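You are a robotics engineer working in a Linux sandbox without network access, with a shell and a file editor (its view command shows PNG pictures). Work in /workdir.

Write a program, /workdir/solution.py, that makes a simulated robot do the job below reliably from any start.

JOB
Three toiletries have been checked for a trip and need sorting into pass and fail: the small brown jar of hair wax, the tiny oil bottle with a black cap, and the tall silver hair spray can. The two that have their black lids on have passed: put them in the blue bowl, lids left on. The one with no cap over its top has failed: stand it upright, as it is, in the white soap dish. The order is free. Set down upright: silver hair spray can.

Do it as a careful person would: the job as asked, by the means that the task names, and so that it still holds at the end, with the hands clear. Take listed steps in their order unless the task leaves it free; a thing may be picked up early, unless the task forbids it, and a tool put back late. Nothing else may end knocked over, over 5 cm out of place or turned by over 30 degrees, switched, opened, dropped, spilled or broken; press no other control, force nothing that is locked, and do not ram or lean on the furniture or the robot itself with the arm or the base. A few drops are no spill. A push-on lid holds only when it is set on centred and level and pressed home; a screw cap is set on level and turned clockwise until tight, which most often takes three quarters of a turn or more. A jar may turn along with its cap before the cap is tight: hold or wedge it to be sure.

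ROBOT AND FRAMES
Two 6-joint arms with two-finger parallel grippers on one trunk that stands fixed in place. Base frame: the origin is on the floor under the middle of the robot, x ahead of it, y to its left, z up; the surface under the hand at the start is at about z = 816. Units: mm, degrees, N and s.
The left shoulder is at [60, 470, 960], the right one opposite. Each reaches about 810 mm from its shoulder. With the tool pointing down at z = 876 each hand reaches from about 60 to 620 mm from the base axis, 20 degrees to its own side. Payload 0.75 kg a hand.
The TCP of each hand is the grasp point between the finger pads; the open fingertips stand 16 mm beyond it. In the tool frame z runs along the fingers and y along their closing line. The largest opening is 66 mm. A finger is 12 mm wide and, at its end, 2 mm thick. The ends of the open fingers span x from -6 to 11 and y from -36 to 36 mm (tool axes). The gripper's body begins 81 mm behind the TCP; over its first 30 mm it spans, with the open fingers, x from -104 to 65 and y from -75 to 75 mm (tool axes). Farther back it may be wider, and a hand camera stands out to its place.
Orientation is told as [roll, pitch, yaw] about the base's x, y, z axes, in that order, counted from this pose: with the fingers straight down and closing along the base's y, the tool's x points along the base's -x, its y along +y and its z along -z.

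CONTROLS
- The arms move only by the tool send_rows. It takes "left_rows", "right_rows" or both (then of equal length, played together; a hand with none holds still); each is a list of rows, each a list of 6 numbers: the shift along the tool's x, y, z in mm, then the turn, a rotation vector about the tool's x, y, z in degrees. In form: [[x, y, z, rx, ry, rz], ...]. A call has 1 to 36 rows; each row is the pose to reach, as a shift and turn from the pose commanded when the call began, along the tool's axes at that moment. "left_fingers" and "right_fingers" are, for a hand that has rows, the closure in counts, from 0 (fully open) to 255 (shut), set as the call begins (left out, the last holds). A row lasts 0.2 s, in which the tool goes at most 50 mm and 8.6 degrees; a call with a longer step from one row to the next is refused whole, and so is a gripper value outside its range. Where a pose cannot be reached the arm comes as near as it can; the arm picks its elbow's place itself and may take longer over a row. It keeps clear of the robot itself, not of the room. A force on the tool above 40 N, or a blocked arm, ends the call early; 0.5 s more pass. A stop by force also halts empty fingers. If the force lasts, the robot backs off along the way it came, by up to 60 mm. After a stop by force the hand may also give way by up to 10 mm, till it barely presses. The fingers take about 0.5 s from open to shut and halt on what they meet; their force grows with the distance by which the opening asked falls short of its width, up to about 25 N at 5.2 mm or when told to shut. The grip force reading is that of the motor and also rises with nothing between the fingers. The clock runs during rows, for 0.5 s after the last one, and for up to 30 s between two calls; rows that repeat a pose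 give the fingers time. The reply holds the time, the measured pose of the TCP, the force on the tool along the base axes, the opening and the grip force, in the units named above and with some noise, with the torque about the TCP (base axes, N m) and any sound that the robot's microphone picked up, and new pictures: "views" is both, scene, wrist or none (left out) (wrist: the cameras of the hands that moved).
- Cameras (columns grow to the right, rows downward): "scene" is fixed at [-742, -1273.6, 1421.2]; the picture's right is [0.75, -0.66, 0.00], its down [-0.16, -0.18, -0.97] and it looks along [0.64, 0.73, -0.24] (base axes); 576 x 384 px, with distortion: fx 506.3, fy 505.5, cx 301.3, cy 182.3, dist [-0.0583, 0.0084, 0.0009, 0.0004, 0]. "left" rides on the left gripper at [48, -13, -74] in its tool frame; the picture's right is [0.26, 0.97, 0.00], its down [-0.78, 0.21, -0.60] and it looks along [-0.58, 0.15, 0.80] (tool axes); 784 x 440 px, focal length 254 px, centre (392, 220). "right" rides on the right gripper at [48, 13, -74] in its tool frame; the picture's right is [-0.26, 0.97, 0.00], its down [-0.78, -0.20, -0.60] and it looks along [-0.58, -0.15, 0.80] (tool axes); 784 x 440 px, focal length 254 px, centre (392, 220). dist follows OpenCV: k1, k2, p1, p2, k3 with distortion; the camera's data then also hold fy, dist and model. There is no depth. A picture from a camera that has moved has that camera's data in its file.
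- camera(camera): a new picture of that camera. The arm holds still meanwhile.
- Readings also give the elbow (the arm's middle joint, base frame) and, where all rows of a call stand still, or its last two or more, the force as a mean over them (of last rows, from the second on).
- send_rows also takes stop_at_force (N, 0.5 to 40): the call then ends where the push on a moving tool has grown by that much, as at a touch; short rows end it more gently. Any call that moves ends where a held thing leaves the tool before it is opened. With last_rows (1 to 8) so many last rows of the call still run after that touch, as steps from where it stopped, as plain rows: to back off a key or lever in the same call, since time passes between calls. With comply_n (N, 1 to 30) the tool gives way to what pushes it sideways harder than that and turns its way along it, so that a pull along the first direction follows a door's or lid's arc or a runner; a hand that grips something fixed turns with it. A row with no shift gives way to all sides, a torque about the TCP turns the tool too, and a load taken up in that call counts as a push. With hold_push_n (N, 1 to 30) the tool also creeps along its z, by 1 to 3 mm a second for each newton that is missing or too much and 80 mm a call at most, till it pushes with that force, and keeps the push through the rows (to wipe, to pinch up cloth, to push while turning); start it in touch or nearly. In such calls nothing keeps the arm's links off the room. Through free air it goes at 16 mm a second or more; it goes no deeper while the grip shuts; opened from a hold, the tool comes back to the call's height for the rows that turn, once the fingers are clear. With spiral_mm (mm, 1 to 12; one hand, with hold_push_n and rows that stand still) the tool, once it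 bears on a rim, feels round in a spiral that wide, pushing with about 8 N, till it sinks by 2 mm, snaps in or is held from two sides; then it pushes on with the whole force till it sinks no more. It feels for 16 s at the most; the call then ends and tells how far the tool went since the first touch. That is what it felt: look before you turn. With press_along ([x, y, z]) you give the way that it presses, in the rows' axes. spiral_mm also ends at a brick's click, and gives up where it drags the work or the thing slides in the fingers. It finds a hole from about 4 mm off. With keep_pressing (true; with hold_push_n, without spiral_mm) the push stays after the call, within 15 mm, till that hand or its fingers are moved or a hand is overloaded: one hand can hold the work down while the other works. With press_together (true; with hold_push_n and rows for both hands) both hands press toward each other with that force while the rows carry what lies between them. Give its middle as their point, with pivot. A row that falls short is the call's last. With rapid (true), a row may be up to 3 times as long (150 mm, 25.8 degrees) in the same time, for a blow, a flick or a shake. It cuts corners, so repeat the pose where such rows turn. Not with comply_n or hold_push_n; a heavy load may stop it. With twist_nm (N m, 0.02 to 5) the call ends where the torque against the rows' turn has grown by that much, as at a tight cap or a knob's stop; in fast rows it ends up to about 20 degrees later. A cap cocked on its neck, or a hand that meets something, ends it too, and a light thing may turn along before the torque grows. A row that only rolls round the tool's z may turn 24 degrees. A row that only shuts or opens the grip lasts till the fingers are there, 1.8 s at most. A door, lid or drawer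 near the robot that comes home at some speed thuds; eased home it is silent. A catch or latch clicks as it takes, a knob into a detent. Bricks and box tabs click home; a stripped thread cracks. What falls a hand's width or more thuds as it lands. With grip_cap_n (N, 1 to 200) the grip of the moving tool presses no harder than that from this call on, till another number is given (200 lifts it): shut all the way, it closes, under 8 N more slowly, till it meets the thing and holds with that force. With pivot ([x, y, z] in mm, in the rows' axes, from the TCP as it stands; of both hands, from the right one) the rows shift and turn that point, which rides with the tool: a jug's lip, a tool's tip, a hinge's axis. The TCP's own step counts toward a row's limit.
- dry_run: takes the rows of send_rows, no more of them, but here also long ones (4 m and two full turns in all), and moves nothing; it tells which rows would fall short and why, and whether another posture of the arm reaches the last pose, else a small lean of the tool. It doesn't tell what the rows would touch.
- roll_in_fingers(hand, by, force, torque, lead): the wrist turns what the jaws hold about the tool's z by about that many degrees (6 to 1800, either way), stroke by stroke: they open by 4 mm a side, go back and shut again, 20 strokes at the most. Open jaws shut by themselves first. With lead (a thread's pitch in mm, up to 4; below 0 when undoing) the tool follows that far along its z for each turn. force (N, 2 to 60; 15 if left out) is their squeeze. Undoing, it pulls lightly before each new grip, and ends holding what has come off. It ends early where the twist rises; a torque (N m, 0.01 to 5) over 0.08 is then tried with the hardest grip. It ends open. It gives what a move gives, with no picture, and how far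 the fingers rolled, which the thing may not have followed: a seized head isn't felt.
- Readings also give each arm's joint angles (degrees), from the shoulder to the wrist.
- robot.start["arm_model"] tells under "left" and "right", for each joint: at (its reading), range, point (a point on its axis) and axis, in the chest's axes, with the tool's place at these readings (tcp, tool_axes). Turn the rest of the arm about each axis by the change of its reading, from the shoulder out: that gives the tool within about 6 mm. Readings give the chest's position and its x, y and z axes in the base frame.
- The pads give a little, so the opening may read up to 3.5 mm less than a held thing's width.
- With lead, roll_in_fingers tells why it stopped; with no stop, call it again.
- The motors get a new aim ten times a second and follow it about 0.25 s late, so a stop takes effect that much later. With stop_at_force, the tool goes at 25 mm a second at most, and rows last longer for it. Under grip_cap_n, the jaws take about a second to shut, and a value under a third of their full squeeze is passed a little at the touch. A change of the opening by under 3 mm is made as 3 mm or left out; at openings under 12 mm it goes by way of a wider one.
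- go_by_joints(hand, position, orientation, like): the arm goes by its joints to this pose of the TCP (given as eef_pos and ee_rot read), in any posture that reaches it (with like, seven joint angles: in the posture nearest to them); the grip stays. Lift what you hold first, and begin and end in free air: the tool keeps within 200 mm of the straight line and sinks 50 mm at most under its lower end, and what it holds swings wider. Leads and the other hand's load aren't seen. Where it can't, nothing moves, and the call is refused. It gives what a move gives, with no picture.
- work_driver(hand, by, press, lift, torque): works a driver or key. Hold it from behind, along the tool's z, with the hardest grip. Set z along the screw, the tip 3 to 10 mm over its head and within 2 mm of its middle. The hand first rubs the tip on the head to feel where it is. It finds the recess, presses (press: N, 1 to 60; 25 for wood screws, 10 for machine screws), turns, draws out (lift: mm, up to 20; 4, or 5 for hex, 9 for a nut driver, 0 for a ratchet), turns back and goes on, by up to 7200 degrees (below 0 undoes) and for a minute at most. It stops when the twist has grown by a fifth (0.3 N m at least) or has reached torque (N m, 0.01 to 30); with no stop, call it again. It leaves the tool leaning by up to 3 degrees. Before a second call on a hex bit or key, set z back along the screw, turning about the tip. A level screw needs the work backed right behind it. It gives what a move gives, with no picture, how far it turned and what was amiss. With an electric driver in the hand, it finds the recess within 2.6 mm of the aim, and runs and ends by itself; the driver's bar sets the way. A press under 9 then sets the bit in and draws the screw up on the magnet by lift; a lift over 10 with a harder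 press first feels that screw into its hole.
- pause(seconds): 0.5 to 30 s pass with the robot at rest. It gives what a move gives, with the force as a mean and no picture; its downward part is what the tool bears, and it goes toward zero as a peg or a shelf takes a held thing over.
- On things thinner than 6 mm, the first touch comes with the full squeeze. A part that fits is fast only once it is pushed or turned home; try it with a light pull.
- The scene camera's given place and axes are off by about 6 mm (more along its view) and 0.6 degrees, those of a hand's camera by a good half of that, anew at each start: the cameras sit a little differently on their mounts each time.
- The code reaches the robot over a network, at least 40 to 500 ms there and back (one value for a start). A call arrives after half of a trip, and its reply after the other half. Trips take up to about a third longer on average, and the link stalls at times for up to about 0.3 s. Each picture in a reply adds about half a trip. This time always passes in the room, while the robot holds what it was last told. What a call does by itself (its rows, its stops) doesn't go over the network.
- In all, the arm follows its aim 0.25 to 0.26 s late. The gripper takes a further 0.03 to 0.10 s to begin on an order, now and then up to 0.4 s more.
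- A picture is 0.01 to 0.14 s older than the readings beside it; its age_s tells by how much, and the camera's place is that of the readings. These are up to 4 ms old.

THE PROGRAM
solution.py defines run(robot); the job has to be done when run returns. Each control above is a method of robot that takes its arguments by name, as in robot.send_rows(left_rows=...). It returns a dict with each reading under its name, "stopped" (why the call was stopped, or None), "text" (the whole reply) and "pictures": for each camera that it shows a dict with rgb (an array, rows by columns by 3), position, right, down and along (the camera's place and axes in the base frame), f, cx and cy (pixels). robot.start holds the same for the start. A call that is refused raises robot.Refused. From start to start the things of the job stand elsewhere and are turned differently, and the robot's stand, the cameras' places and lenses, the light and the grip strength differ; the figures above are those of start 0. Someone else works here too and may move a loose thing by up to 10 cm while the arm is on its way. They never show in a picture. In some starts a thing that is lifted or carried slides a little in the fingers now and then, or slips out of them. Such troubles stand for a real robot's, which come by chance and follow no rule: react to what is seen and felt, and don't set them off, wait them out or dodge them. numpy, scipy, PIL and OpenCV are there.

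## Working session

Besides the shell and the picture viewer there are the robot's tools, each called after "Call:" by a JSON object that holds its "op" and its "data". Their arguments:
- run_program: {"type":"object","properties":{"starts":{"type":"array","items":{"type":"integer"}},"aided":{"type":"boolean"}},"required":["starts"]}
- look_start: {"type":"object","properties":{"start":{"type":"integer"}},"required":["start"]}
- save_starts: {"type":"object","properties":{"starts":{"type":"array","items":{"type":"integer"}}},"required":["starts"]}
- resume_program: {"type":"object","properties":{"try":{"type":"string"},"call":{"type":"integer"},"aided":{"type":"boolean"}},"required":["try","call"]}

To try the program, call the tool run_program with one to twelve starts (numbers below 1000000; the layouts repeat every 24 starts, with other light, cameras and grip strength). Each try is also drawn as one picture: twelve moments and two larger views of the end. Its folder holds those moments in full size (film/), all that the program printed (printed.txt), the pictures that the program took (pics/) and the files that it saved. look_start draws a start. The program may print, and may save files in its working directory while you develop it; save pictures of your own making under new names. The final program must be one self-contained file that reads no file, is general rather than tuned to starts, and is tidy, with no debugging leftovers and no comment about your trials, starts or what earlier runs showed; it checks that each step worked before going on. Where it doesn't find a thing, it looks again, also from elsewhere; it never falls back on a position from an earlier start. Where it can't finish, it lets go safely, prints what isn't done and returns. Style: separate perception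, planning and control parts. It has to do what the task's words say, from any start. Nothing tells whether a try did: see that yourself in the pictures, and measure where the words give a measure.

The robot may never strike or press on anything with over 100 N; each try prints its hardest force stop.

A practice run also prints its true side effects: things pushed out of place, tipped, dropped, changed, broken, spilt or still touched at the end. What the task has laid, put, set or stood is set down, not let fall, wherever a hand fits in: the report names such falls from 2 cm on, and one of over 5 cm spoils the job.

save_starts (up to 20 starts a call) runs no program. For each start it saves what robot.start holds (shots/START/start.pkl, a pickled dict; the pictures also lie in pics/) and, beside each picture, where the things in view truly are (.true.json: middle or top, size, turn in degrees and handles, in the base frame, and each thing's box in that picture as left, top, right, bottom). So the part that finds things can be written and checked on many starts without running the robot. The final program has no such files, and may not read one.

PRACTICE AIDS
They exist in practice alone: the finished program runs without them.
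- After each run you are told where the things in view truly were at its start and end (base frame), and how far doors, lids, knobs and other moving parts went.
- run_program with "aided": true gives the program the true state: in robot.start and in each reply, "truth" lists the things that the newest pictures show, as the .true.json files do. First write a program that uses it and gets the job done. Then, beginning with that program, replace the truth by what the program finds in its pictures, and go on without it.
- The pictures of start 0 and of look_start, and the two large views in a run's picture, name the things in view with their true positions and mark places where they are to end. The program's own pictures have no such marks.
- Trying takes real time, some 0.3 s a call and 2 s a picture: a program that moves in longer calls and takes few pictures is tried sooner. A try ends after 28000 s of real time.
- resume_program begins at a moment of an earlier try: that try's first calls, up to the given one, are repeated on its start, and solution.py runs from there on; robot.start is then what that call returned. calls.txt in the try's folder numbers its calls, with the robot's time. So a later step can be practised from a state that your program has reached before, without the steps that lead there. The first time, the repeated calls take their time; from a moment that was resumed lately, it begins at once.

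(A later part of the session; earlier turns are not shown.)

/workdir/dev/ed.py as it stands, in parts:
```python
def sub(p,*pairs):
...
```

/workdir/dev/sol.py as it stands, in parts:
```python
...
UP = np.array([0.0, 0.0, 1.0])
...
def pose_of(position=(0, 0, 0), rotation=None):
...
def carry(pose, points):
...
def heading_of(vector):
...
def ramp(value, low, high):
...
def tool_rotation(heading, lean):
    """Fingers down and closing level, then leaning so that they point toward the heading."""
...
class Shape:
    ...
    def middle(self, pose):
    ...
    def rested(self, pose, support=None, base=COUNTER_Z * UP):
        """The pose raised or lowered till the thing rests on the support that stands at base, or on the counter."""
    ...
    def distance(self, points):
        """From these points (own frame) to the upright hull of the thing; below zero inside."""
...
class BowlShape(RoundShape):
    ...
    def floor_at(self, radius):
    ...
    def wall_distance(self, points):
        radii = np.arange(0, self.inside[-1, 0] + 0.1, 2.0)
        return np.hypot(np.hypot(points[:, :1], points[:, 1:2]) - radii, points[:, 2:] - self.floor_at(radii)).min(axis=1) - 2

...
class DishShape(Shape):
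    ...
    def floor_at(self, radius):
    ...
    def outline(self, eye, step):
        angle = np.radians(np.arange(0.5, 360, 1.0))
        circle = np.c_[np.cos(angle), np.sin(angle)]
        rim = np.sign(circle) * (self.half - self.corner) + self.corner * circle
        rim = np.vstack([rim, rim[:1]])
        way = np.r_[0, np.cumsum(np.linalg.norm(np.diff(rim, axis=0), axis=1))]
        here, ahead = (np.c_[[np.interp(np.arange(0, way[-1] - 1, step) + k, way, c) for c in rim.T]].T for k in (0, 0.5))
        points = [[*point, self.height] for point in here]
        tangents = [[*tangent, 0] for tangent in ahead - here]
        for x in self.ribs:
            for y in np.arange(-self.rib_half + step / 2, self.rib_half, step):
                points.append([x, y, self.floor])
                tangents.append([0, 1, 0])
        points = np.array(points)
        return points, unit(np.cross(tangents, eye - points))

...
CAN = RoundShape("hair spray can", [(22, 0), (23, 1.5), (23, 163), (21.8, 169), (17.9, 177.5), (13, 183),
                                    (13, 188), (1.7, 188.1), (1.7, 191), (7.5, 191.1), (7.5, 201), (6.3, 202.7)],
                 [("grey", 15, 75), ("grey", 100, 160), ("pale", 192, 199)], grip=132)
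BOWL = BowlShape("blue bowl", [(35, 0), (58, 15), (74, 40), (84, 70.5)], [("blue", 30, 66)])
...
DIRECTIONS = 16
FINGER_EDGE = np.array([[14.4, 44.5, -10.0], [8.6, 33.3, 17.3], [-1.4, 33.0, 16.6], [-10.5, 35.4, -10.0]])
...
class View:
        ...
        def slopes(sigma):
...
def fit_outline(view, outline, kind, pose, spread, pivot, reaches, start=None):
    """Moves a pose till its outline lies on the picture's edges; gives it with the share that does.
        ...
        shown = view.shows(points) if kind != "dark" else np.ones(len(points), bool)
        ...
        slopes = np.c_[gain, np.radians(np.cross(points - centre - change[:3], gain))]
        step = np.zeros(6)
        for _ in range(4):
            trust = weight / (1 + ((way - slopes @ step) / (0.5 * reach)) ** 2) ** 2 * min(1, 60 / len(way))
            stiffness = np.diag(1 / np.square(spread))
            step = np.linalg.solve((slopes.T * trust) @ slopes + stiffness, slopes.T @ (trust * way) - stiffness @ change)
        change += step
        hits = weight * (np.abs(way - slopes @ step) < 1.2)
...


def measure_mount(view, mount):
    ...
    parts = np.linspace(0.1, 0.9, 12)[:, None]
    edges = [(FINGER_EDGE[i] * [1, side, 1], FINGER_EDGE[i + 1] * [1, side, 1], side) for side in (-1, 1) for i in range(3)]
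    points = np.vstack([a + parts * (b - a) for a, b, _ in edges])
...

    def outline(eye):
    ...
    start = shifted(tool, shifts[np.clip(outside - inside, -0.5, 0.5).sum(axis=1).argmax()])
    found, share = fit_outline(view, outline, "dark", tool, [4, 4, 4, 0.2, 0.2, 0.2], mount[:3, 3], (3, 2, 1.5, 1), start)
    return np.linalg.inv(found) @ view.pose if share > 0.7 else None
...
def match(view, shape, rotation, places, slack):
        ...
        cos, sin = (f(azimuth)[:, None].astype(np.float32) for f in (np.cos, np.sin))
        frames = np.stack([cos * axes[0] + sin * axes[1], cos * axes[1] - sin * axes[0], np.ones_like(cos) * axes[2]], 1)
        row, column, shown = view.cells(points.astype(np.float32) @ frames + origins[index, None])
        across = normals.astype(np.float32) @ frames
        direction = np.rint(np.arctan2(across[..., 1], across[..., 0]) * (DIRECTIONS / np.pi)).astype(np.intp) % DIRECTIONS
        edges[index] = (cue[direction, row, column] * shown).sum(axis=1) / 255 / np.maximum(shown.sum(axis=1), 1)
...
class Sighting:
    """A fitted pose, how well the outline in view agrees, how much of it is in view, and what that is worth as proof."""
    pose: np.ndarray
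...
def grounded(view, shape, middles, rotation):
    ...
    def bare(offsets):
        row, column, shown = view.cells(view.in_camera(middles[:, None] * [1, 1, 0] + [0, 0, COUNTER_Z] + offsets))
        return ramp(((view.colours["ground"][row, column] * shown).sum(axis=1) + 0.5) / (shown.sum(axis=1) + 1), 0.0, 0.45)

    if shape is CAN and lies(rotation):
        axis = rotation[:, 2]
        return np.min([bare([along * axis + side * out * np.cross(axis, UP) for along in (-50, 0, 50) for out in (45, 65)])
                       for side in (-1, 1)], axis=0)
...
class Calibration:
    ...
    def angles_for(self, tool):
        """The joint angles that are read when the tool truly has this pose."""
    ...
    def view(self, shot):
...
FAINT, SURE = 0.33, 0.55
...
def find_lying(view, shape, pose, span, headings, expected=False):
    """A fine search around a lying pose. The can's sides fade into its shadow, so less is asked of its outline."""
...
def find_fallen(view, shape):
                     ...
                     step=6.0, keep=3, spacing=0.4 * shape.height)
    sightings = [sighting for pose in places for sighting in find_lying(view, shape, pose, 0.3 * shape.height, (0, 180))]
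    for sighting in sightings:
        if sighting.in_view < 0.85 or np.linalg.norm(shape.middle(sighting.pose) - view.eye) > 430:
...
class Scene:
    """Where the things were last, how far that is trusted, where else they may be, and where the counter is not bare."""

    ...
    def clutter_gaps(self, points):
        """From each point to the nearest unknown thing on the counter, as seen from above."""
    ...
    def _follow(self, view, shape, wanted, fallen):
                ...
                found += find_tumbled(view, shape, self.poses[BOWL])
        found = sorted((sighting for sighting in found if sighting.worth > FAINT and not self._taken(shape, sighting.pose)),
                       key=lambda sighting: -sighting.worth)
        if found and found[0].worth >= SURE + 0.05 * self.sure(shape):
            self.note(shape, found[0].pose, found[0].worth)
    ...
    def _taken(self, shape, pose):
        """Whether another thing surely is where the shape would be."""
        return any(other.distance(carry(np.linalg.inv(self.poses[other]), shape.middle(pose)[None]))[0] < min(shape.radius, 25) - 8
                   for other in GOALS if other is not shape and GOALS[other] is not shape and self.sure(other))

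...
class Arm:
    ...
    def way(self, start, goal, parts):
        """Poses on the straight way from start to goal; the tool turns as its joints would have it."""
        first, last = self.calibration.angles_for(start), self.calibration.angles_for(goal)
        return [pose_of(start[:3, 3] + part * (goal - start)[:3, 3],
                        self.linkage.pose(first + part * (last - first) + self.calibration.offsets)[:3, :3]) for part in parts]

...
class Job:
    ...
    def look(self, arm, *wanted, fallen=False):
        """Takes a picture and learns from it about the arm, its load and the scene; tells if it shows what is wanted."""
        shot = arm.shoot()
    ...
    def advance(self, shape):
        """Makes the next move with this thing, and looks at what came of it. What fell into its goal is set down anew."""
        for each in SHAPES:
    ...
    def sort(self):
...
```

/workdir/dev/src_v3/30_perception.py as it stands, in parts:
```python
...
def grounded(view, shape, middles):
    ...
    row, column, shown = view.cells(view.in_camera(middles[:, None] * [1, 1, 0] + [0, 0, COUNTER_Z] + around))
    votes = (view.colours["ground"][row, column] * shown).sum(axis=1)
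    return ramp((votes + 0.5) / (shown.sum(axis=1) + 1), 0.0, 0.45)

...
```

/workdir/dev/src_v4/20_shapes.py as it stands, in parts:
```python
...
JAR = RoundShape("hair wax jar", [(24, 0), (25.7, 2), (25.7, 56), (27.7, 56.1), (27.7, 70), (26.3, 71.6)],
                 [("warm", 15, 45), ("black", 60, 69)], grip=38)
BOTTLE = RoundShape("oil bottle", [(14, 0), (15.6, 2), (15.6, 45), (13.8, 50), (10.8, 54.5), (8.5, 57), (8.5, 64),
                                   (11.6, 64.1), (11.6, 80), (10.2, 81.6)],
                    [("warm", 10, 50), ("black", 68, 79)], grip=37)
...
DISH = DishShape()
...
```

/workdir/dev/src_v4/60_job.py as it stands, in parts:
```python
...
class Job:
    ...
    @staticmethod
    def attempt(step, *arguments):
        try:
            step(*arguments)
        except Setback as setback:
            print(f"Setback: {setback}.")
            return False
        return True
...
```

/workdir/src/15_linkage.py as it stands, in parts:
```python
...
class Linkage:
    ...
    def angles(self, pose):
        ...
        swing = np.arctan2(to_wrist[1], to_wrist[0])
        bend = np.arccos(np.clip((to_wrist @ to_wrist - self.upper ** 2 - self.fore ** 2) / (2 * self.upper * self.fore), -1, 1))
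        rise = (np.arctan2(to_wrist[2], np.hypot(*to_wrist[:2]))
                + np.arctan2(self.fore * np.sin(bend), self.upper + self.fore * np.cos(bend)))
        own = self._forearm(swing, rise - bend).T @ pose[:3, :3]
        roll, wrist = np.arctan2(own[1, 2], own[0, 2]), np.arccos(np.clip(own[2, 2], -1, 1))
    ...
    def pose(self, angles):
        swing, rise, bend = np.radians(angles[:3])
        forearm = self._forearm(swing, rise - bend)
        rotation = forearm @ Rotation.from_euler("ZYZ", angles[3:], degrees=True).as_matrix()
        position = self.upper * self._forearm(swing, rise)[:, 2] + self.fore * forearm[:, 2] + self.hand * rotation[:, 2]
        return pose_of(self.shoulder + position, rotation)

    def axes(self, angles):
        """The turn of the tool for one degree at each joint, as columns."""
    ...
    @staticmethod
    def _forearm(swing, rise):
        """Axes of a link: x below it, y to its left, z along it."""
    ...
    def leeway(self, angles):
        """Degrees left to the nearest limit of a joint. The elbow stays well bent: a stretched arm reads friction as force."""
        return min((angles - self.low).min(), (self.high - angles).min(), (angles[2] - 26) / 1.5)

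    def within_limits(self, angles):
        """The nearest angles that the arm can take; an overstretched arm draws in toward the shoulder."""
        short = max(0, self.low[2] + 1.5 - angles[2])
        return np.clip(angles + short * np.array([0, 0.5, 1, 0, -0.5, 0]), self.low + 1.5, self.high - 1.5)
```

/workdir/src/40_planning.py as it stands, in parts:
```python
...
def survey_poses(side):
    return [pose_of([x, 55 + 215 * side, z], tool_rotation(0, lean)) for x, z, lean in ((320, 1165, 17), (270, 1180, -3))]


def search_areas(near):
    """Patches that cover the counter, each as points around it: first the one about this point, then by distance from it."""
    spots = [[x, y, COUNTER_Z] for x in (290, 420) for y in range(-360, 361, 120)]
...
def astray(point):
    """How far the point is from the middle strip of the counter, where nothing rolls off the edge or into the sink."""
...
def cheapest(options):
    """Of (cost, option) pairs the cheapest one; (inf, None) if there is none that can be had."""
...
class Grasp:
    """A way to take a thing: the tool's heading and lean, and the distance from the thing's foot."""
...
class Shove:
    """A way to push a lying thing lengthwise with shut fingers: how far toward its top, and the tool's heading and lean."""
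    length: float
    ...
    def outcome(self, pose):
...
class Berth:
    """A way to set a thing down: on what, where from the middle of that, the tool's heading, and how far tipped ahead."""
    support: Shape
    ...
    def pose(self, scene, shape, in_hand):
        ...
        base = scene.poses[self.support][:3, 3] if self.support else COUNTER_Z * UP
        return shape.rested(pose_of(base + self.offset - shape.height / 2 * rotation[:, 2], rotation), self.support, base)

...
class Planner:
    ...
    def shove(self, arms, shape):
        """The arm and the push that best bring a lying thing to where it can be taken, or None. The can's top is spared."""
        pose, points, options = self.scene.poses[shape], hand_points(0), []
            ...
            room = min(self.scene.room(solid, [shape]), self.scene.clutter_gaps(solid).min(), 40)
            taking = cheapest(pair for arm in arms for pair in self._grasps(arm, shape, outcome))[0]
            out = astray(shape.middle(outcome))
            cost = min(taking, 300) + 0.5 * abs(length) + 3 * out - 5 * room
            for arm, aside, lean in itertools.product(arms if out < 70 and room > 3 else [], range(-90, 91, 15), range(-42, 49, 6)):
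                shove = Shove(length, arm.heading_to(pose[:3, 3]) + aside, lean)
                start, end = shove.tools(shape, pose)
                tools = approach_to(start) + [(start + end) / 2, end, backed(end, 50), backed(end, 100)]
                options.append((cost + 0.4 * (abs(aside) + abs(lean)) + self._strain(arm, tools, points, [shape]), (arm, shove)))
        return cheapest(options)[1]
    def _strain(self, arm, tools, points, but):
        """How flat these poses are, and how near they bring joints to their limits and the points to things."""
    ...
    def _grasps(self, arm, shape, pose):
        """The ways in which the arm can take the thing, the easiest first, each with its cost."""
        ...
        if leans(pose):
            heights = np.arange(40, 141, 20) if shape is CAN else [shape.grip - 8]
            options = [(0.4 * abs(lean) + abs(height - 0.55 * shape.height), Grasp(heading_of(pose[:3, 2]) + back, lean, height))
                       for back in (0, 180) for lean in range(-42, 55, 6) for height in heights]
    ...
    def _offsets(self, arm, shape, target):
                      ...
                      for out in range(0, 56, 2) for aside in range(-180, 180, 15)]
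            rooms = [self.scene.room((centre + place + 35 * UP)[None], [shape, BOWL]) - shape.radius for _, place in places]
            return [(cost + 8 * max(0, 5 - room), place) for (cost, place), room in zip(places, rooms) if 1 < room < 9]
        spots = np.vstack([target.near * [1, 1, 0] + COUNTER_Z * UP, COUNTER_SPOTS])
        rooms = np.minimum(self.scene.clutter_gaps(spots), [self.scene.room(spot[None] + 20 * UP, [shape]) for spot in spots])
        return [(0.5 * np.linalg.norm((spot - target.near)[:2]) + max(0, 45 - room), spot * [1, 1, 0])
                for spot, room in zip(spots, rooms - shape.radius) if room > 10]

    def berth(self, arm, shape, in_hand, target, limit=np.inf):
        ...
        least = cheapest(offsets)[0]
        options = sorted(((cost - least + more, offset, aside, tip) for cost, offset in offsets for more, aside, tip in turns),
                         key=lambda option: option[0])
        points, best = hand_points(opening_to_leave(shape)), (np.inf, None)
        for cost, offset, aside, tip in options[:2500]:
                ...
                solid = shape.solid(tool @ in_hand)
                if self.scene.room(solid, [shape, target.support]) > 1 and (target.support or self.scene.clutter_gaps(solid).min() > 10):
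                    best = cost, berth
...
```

```bash
cd /workdir; python3 - <<'E'
import sys; sys.path.insert(0,'dev')
from ed import *
sub('src/15_linkage.py',
("        bend = np.arccos(np.clip((to_wrist @ to_wrist - self.upper ** 2 - self.fore ** 2) / (2 * self.upper * self.fore), -1, 1))\n",
 "        stretch = (to_wrist @ to_wrist - self.upper ** 2 - self.fore ** 2) / (2 * self.upper * self.fore)\n        bend = np.arccos(np.clip(stretch, -1, 1))\n"),
("""        position = self.upper * self._forearm(swing, rise)[:, 2] + self.fore * forearm[:, 2] + self.hand * rotation[:, 2]
        return pose_of(self.shoulder + position, rotation)""","""        elbow = self.shoulder + self.upper * self._link(swing, rise)[:, 2]
        return pose_of(elbow + self.fore * forearm[:, 2] + self.hand * rotation[:, 2], rotation)"""),
("own = self._forearm(","own = self._link("),("forearm = self._forearm(","forearm = self._link("),("def _forearm(","def _link("),
('''"""Degrees left to the nearest limit of a joint. The elbow stays well bent: a stretched arm reads friction as force."""''',
 '''"""Degrees left to the nearest limit of a joint.

        The elbow stays well bent, for a stretched arm reads its friction as force.
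        """'''),
("self.low + 1.5, self.high - 1.5)\n","self.low + 1.5, self.high - 1.5)\n\n"))
sub('src/20_shapes.py',
("""        return np.hypot(np.hypot(points[:, :1], points[:, 1:2]) - radii, points[:, 2:] - self.floor_at(radii)).min(axis=1) - 2""",
"""        outward, upward = np.hypot(points[:, :1], points[:, 1:2]) - radii, points[:, 2:] - self.floor_at(radii)
        return np.hypot(outward, upward).min(axis=1) - 2"""),
("""        here, ahead = (np.c_[[np.interp(np.arange(0, way[-1] - 1, step) + k, way, c) for c in rim.T]].T for k in (0, 0.5))""",
"""        stops = np.arange(0, way[-1] - 1, step)
        here, ahead = (np.column_stack([np.interp(stops + on, way, axis) for axis in rim.T]) for on in (0, 0.5))"""))
sub('src/30_perception.py',
("""        step = np.zeros(6)
        for _ in range(4):
            trust = weight / (1 + ((way - slopes @ step) / (0.5 * reach)) ** 2) ** 2 * min(1, 60 / len(way))
            stiffness = np.diag(1 / np.square(spread))
            step = np.linalg.solve((slopes.T * trust) @ slopes + stiffness, slopes.T @ (trust * way) - stiffness @ change)
""","""        step, prior = np.zeros(6), np.diag(1 / np.square(spread))
        for _ in range(4):
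            trust = weight / (1 + ((way - slopes @ step) / (0.5 * reach)) ** 2) ** 2 * min(1, 60 / len(way))
            step = np.linalg.solve((slopes.T * trust) @ slopes + prior, slopes.T @ (trust * way) - prior @ change)
"""),
("""    edges = [(FINGER_EDGE[i] * [1, side, 1], FINGER_EDGE[i + 1] * [1, side, 1], side) for side in (-1, 1) for i in range(3)]""",
"""    edges = [(*(FINGER_EDGE[i:i + 2] * [1, side, 1]), side) for side in (-1, 1) for i in range(3)]"""),
("""    found, share = fit_outline(view, outline, "dark", tool, [4, 4, 4, 0.2, 0.2, 0.2], mount[:3, 3], (3, 2, 1.5, 1), start)""",
"""    found, share = fit_outline(view, outline, "dark", tool, (4, 4, 4, 0.2, 0.2, 0.2),
                               mount[:3, 3], (3, 2, 1.5, 1), start)"""),
("""        frames = np.stack([cos * axes[0] + sin * axes[1], cos * axes[1] - sin * axes[0], np.ones_like(cos) * axes[2]], 1)""",
"""        frames = np.stack([cos * axes[0] + sin * axes[1], cos * axes[1] - sin * axes[0],
                           np.ones_like(cos) * axes[2]], axis=1)"""),
("""        direction = np.rint(np.arctan2(across[..., 1], across[..., 0]) * (DIRECTIONS / np.pi)).astype(np.intp) % DIRECTIONS""",
"""        angle = np.arctan2(across[..., 1], across[..., 0])
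        direction = np.rint(angle * (DIRECTIONS / np.pi)).astype(np.intp) % DIRECTIONS"""),
('''"""A fitted pose, how well the outline in view agrees, how much of it is in view, and what that is worth as proof."""''',
 '''"""A fitted pose, how well its outline agrees, how much of it is in view, and what that is worth as proof."""'''),
("""        return ramp(((view.colours["ground"][row, column] * shown).sum(axis=1) + 0.5) / (shown.sum(axis=1) + 1), 0.0, 0.45)""",
"""        votes = (view.colours["ground"][row, column] * shown).sum(axis=1)
        return ramp((votes + 0.5) / (shown.sum(axis=1) + 1), 0.0, 0.45)"""),
("""        axis = rotation[:, 2]
        return np.min([bare([along * axis + side * out * np.cross(axis, UP) for along in (-50, 0, 50) for out in (45, 65)])""",
"""        axis, flank = rotation[:, 2], np.cross(rotation[:, 2], UP)
        return np.min([bare([along * axis + side * out * flank for along in (-50, 0, 50) for out in (45, 65)])"""))
sub('src/35_scene.py',
("""    sightings = [sighting for pose in places for sighting in find_lying(view, shape, pose, 0.3 * shape.height, (0, 180))]""",
"""    sightings = [sighting for pose in places
                 for sighting in find_lying(view, shape, pose, 0.3 * shape.height, (0, 180))]"""),
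('''"""Where the things were last, how far that is trusted, where else they may be, and where the counter is not bare."""''',
 '''"""Where the things were last, how far that is trusted, where else they may be, and what else is on the counter."""'''),
("""        found = sorted((sighting for sighting in found if sighting.worth > FAINT and not self._taken(shape, sighting.pose)),
                       key=lambda sighting: -sighting.worth)
""","""        found = [sighting for sighting in found if sighting.worth > FAINT and not self._taken(shape, sighting.pose)]
        found.sort(key=lambda sighting: -sighting.worth)
"""),
("""        return any(other.distance(carry(np.linalg.inv(self.poses[other]), shape.middle(pose)[None]))[0] < min(shape.radius, 25) - 8
""","""        middle, least = shape.middle(pose)[None], min(shape.radius, 25) - 8
        return any(other.distance(carry(np.linalg.inv(self.poses[other]), middle))[0] < least
"""))
sub('src/40_planning.py',
("""    return [pose_of([x, 55 + 215 * side, z], tool_rotation(0, lean)) for x, z, lean in ((320, 1165, 17), (270, 1180, -3))]""",
"""    return [pose_of([x, 55 + 215 * side, z], tool_rotation(0, lean))
            for x, z, lean in ((320, 1165, 17), (270, 1180, -3))]"""),
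('''"""Patches that cover the counter, each as points around it: first the one about this point, then by distance from it."""''',
 '''"""Patches that cover the counter, each as points around it, from this point outward."""'''),
('''"""A way to push a lying thing lengthwise with shut fingers: how far toward its top, and the tool's heading and lean."""''',
 '''"""A way to push a lying thing lengthwise: how far toward its top, and the tool's heading and lean."""'''),
('''"""A way to set a thing down: on what, where from the middle of that, the tool's heading, and how far tipped ahead."""''',
 '''"""A way to set a thing down: on what, where from its middle, the tool's heading, and how far tipped ahead."""'''),
("""        return shape.rested(pose_of(base + self.offset - shape.height / 2 * rotation[:, 2], rotation), self.support, base)""",
"""        pose = pose_of(base + self.offset - shape.height / 2 * rotation[:, 2], rotation)
        return shape.rested(pose, self.support, base)"""),
('''"""The arm and the push that best bring a lying thing to where it can be taken, or None. The can's top is spared."""''',
 '''"""The arm and the push that bring a lying thing to where it can be taken, or None. The can's top is spared."""'''),
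("""            taking = cheapest(pair for arm in arms for pair in self._grasps(arm, shape, outcome))[0]
            out = astray(shape.middle(outcome))
""","""            out = astray(shape.middle(outcome))
            if out >= 70 or room <= 3:
                continue
            taking = cheapest(pair for arm in arms for pair in self._grasps(arm, shape, outcome))[0]
"""),
("itertools.product(arms if out < 70 and room > 3 else [], range","itertools.product(arms, range"),
("""                options.append((cost + 0.4 * (abs(aside) + abs(lean)) + self._strain(arm, tools, points, [shape]), (arm, shove)))""",
"""                strain = 0.4 * (abs(aside) + abs(lean)) + self._strain(arm, tools, points, [shape])
                options.append((cost + strain, (arm, shove)))"""),
("""            heights = np.arange(40, 141, 20) if shape is CAN else [shape.grip - 8]
            options = [(0.4 * abs(lean) + abs(height - 0.55 * shape.height), Grasp(heading_of(pose[:3, 2]) + back, lean, height))""",
"""            axis, heights = heading_of(pose[:3, 2]), np.arange(40, 141, 20) if shape is CAN else [shape.grip - 8]
            options = [(0.4 * abs(lean) + abs(height - 0.55 * shape.height), Grasp(axis + back, lean, height))"""),
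("""            rooms = [self.scene.room((centre + place + 35 * UP)[None], [shape, BOWL]) - shape.radius for _, place in places]""",
"""            rooms = [self._room_at(shape, centre + place + 35 * UP, [BOWL]) for _, place in places]"""),
("""        rooms = np.minimum(self.scene.clutter_gaps(spots), [self.scene.room(spot[None] + 20 * UP, [shape]) for spot in spots])
        return [(0.5 * np.linalg.norm((spot - target.near)[:2]) + max(0, 45 - room), spot * [1, 1, 0])
                for spot, room in zip(spots, rooms - shape.radius) if room > 10]
""","""        rooms = np.minimum(self.scene.clutter_gaps(spots) - shape.radius,
                           [self._room_at(shape, spot + 20 * UP, []) for spot in spots])
        return [(0.5 * np.linalg.norm((spot - target.near)[:2]) + max(0, 45 - room), spot * [1, 1, 0])
                for spot, room in zip(spots, rooms) if room > 10]

    def _room_at(self, shape, point, but):
        return self.scene.room(point[None], [shape, *but]) - shape.radius
"""),
("""        options = sorted(((cost - least + more, offset, aside, tip) for cost, offset in offsets for more, aside, tip in turns),
                         key=lambda option: option[0])
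""","""        options = [(cost - least + more, offset, aside, tip) for cost, offset in offsets for more, aside, tip in turns]
        options.sort(key=lambda option: option[0])
"""),
("""                if self.scene.room(solid, [shape, target.support]) > 1 and (target.support or self.scene.clutter_gaps(solid).min() > 10):""",
"""                bare = target.support or self.scene.clutter_gaps(solid).min() > 10
                if bare and self.scene.room(solid, [shape, target.support]) > 1:"""))
sub('src/50_control.py',
("""        first, last = self.calibration.angles_for(start), self.calibration.angles_for(goal)
        return [pose_of(start[:3, 3] + part * (goal - start)[:3, 3],
                        self.linkage.pose(first + part * (last - first) + self.calibration.offsets)[:3, :3]) for part in parts]""",
"""        first, last = (self.calibration.angles_for(end) + self.calibration.offsets for end in (start, goal))
        return [pose_of(start[:3, 3] + part * (goal - start)[:3, 3],
                        self.linkage.pose(first + part * (last - first))[:3, :3]) for part in parts]"""))
sub('src/60_job.py',
('''"""Takes a picture and learns from it about the arm, its load and the scene; tells if it shows what is wanted."""''',
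 '''"""Learns from a new picture about the arm, its load and the scene; tells if it shows what is wanted."""'''),
('''"""Makes the next move with this thing, and looks at what came of it. What fell into its goal is set down anew."""''',
 '''"""Makes the next move with this thing and looks at the outcome. What fell into its goal is set down anew."""'''))
E
python3 dev/build.py; awk 'length>120 {print FILENAME":"FNR": "$0}' src/*.py; grep -n -B3 -A2 '^# -----' dev/sol.py | cut -c1-100 | head -60; bash /tmp/p.sh 3 19; timeout 200 python3 dev/mock.py 1 3 0.1 | cut -c1-200
```

```text
17-UP = np.array([0.0, 0.0, 1.0])
18-
19-
20:# ---------------------------------------------------------------- geometry
21-
22-def pose_of(position=(0, 0, 0), rotation=None):
--
102-    return turn(heading * UP) @ turn([0, -lean, 0]) @ FINGERS_DOWN
103-
104-
105:# ---------------------------------------------------------------- kinematics
106-
107-class Linkage:
--
160-        return np.clip(angles + short * np.array([0, 0.5, 1, 0, -0.5, 0]), self.low + 1.5, self.
161-
162-
163:# ---------------------------------------------------------------- shapes
164-
165-class Shape:
--
372-GOALS = {JAR: BOWL, BOTTLE: BOWL, CAN: DISH}
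373-SHAPES = (JAR, CAN, BOTTLE, BOWL, DISH)
374-
375:# ---------------------------------------------------------------- perception
376-
377-DIRECTIONS = 16
--
1035-                   for other in GOALS if other is not shape and GOALS[other] is not shape and s
1036-
1037-
1038:# ---------------------------------------------------------------- planning
1039-
1040-SAFE_Z = COUNTER_Z + CAN.height + 48
--
1356-        return [*ends, goal]
1357-
1358-
1359:# ---------------------------------------------------------------- control
1360-
1361-class Setback(Exception):
--
1502-        return Shot(reply["pictures"][self.hand], self.reading, self.opening)
1503-
1504-
1505:# ---------------------------------------------------------------- the job
1506-
1507-class Job:
3 can: l L12 h132>dish tip0 o0 c0 [ 14, u0.11 x310 a-40, 39] 0s ; jar: r L18 h38>bowl tip0 o14 c9 [ 17, u0.31 x297 a-40, 88] 1s ; bot: r L30 h37>bowl tip0 o36 c53 [ 84, u0.19 x297 a-40, 94] 14s
19 jar: r L12 h38>bowl tip0 o14 c3 [ 14, u0.24 x375 a-40, 88] 1s ; bot: r L18 h37>bowl tip0 o36 c26 [ 57, u0.20 x304 a-20, 91] 7s ; can: l L12 h132>dish tip0 o0 c0 [ 14, u0.05 x406 a-60, 39] 0s
1 3 116 22s ['dropjar'] hair wax jar slipped out of fingers. 
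2 3 180 17s ['dropbot', 'slide'] oil bottle slipped out of fingers. 
```

```bash
cd /workdir; python3 - <<'E'
import sys; sys.path.insert(0,'dev')
from ed import *
sub('src/20_shapes.py',("SHAPES = (JAR, CAN, BOTTLE, BOWL, DISH)\n","SHAPES = (JAR, CAN, BOTTLE, BOWL, DISH)\n\n"))
sub('src/60_job.py',("""    def attempt(step, *arguments):
        try:
            step(*arguments)
        except Setback as setback:
""","""    def attempt(step, *arguments):
        \"\"\"Tells whether the step worked. A picture that yields no usable numbers is a setback like any other.\"\"\"
        try:
            step(*arguments)
        except (Setback, ValueError, cv2.error) as setback:
"""))
E
python3 dev/build.py logwrap.py; cp -r src dev/src_v5
```

```text
(no output)
```

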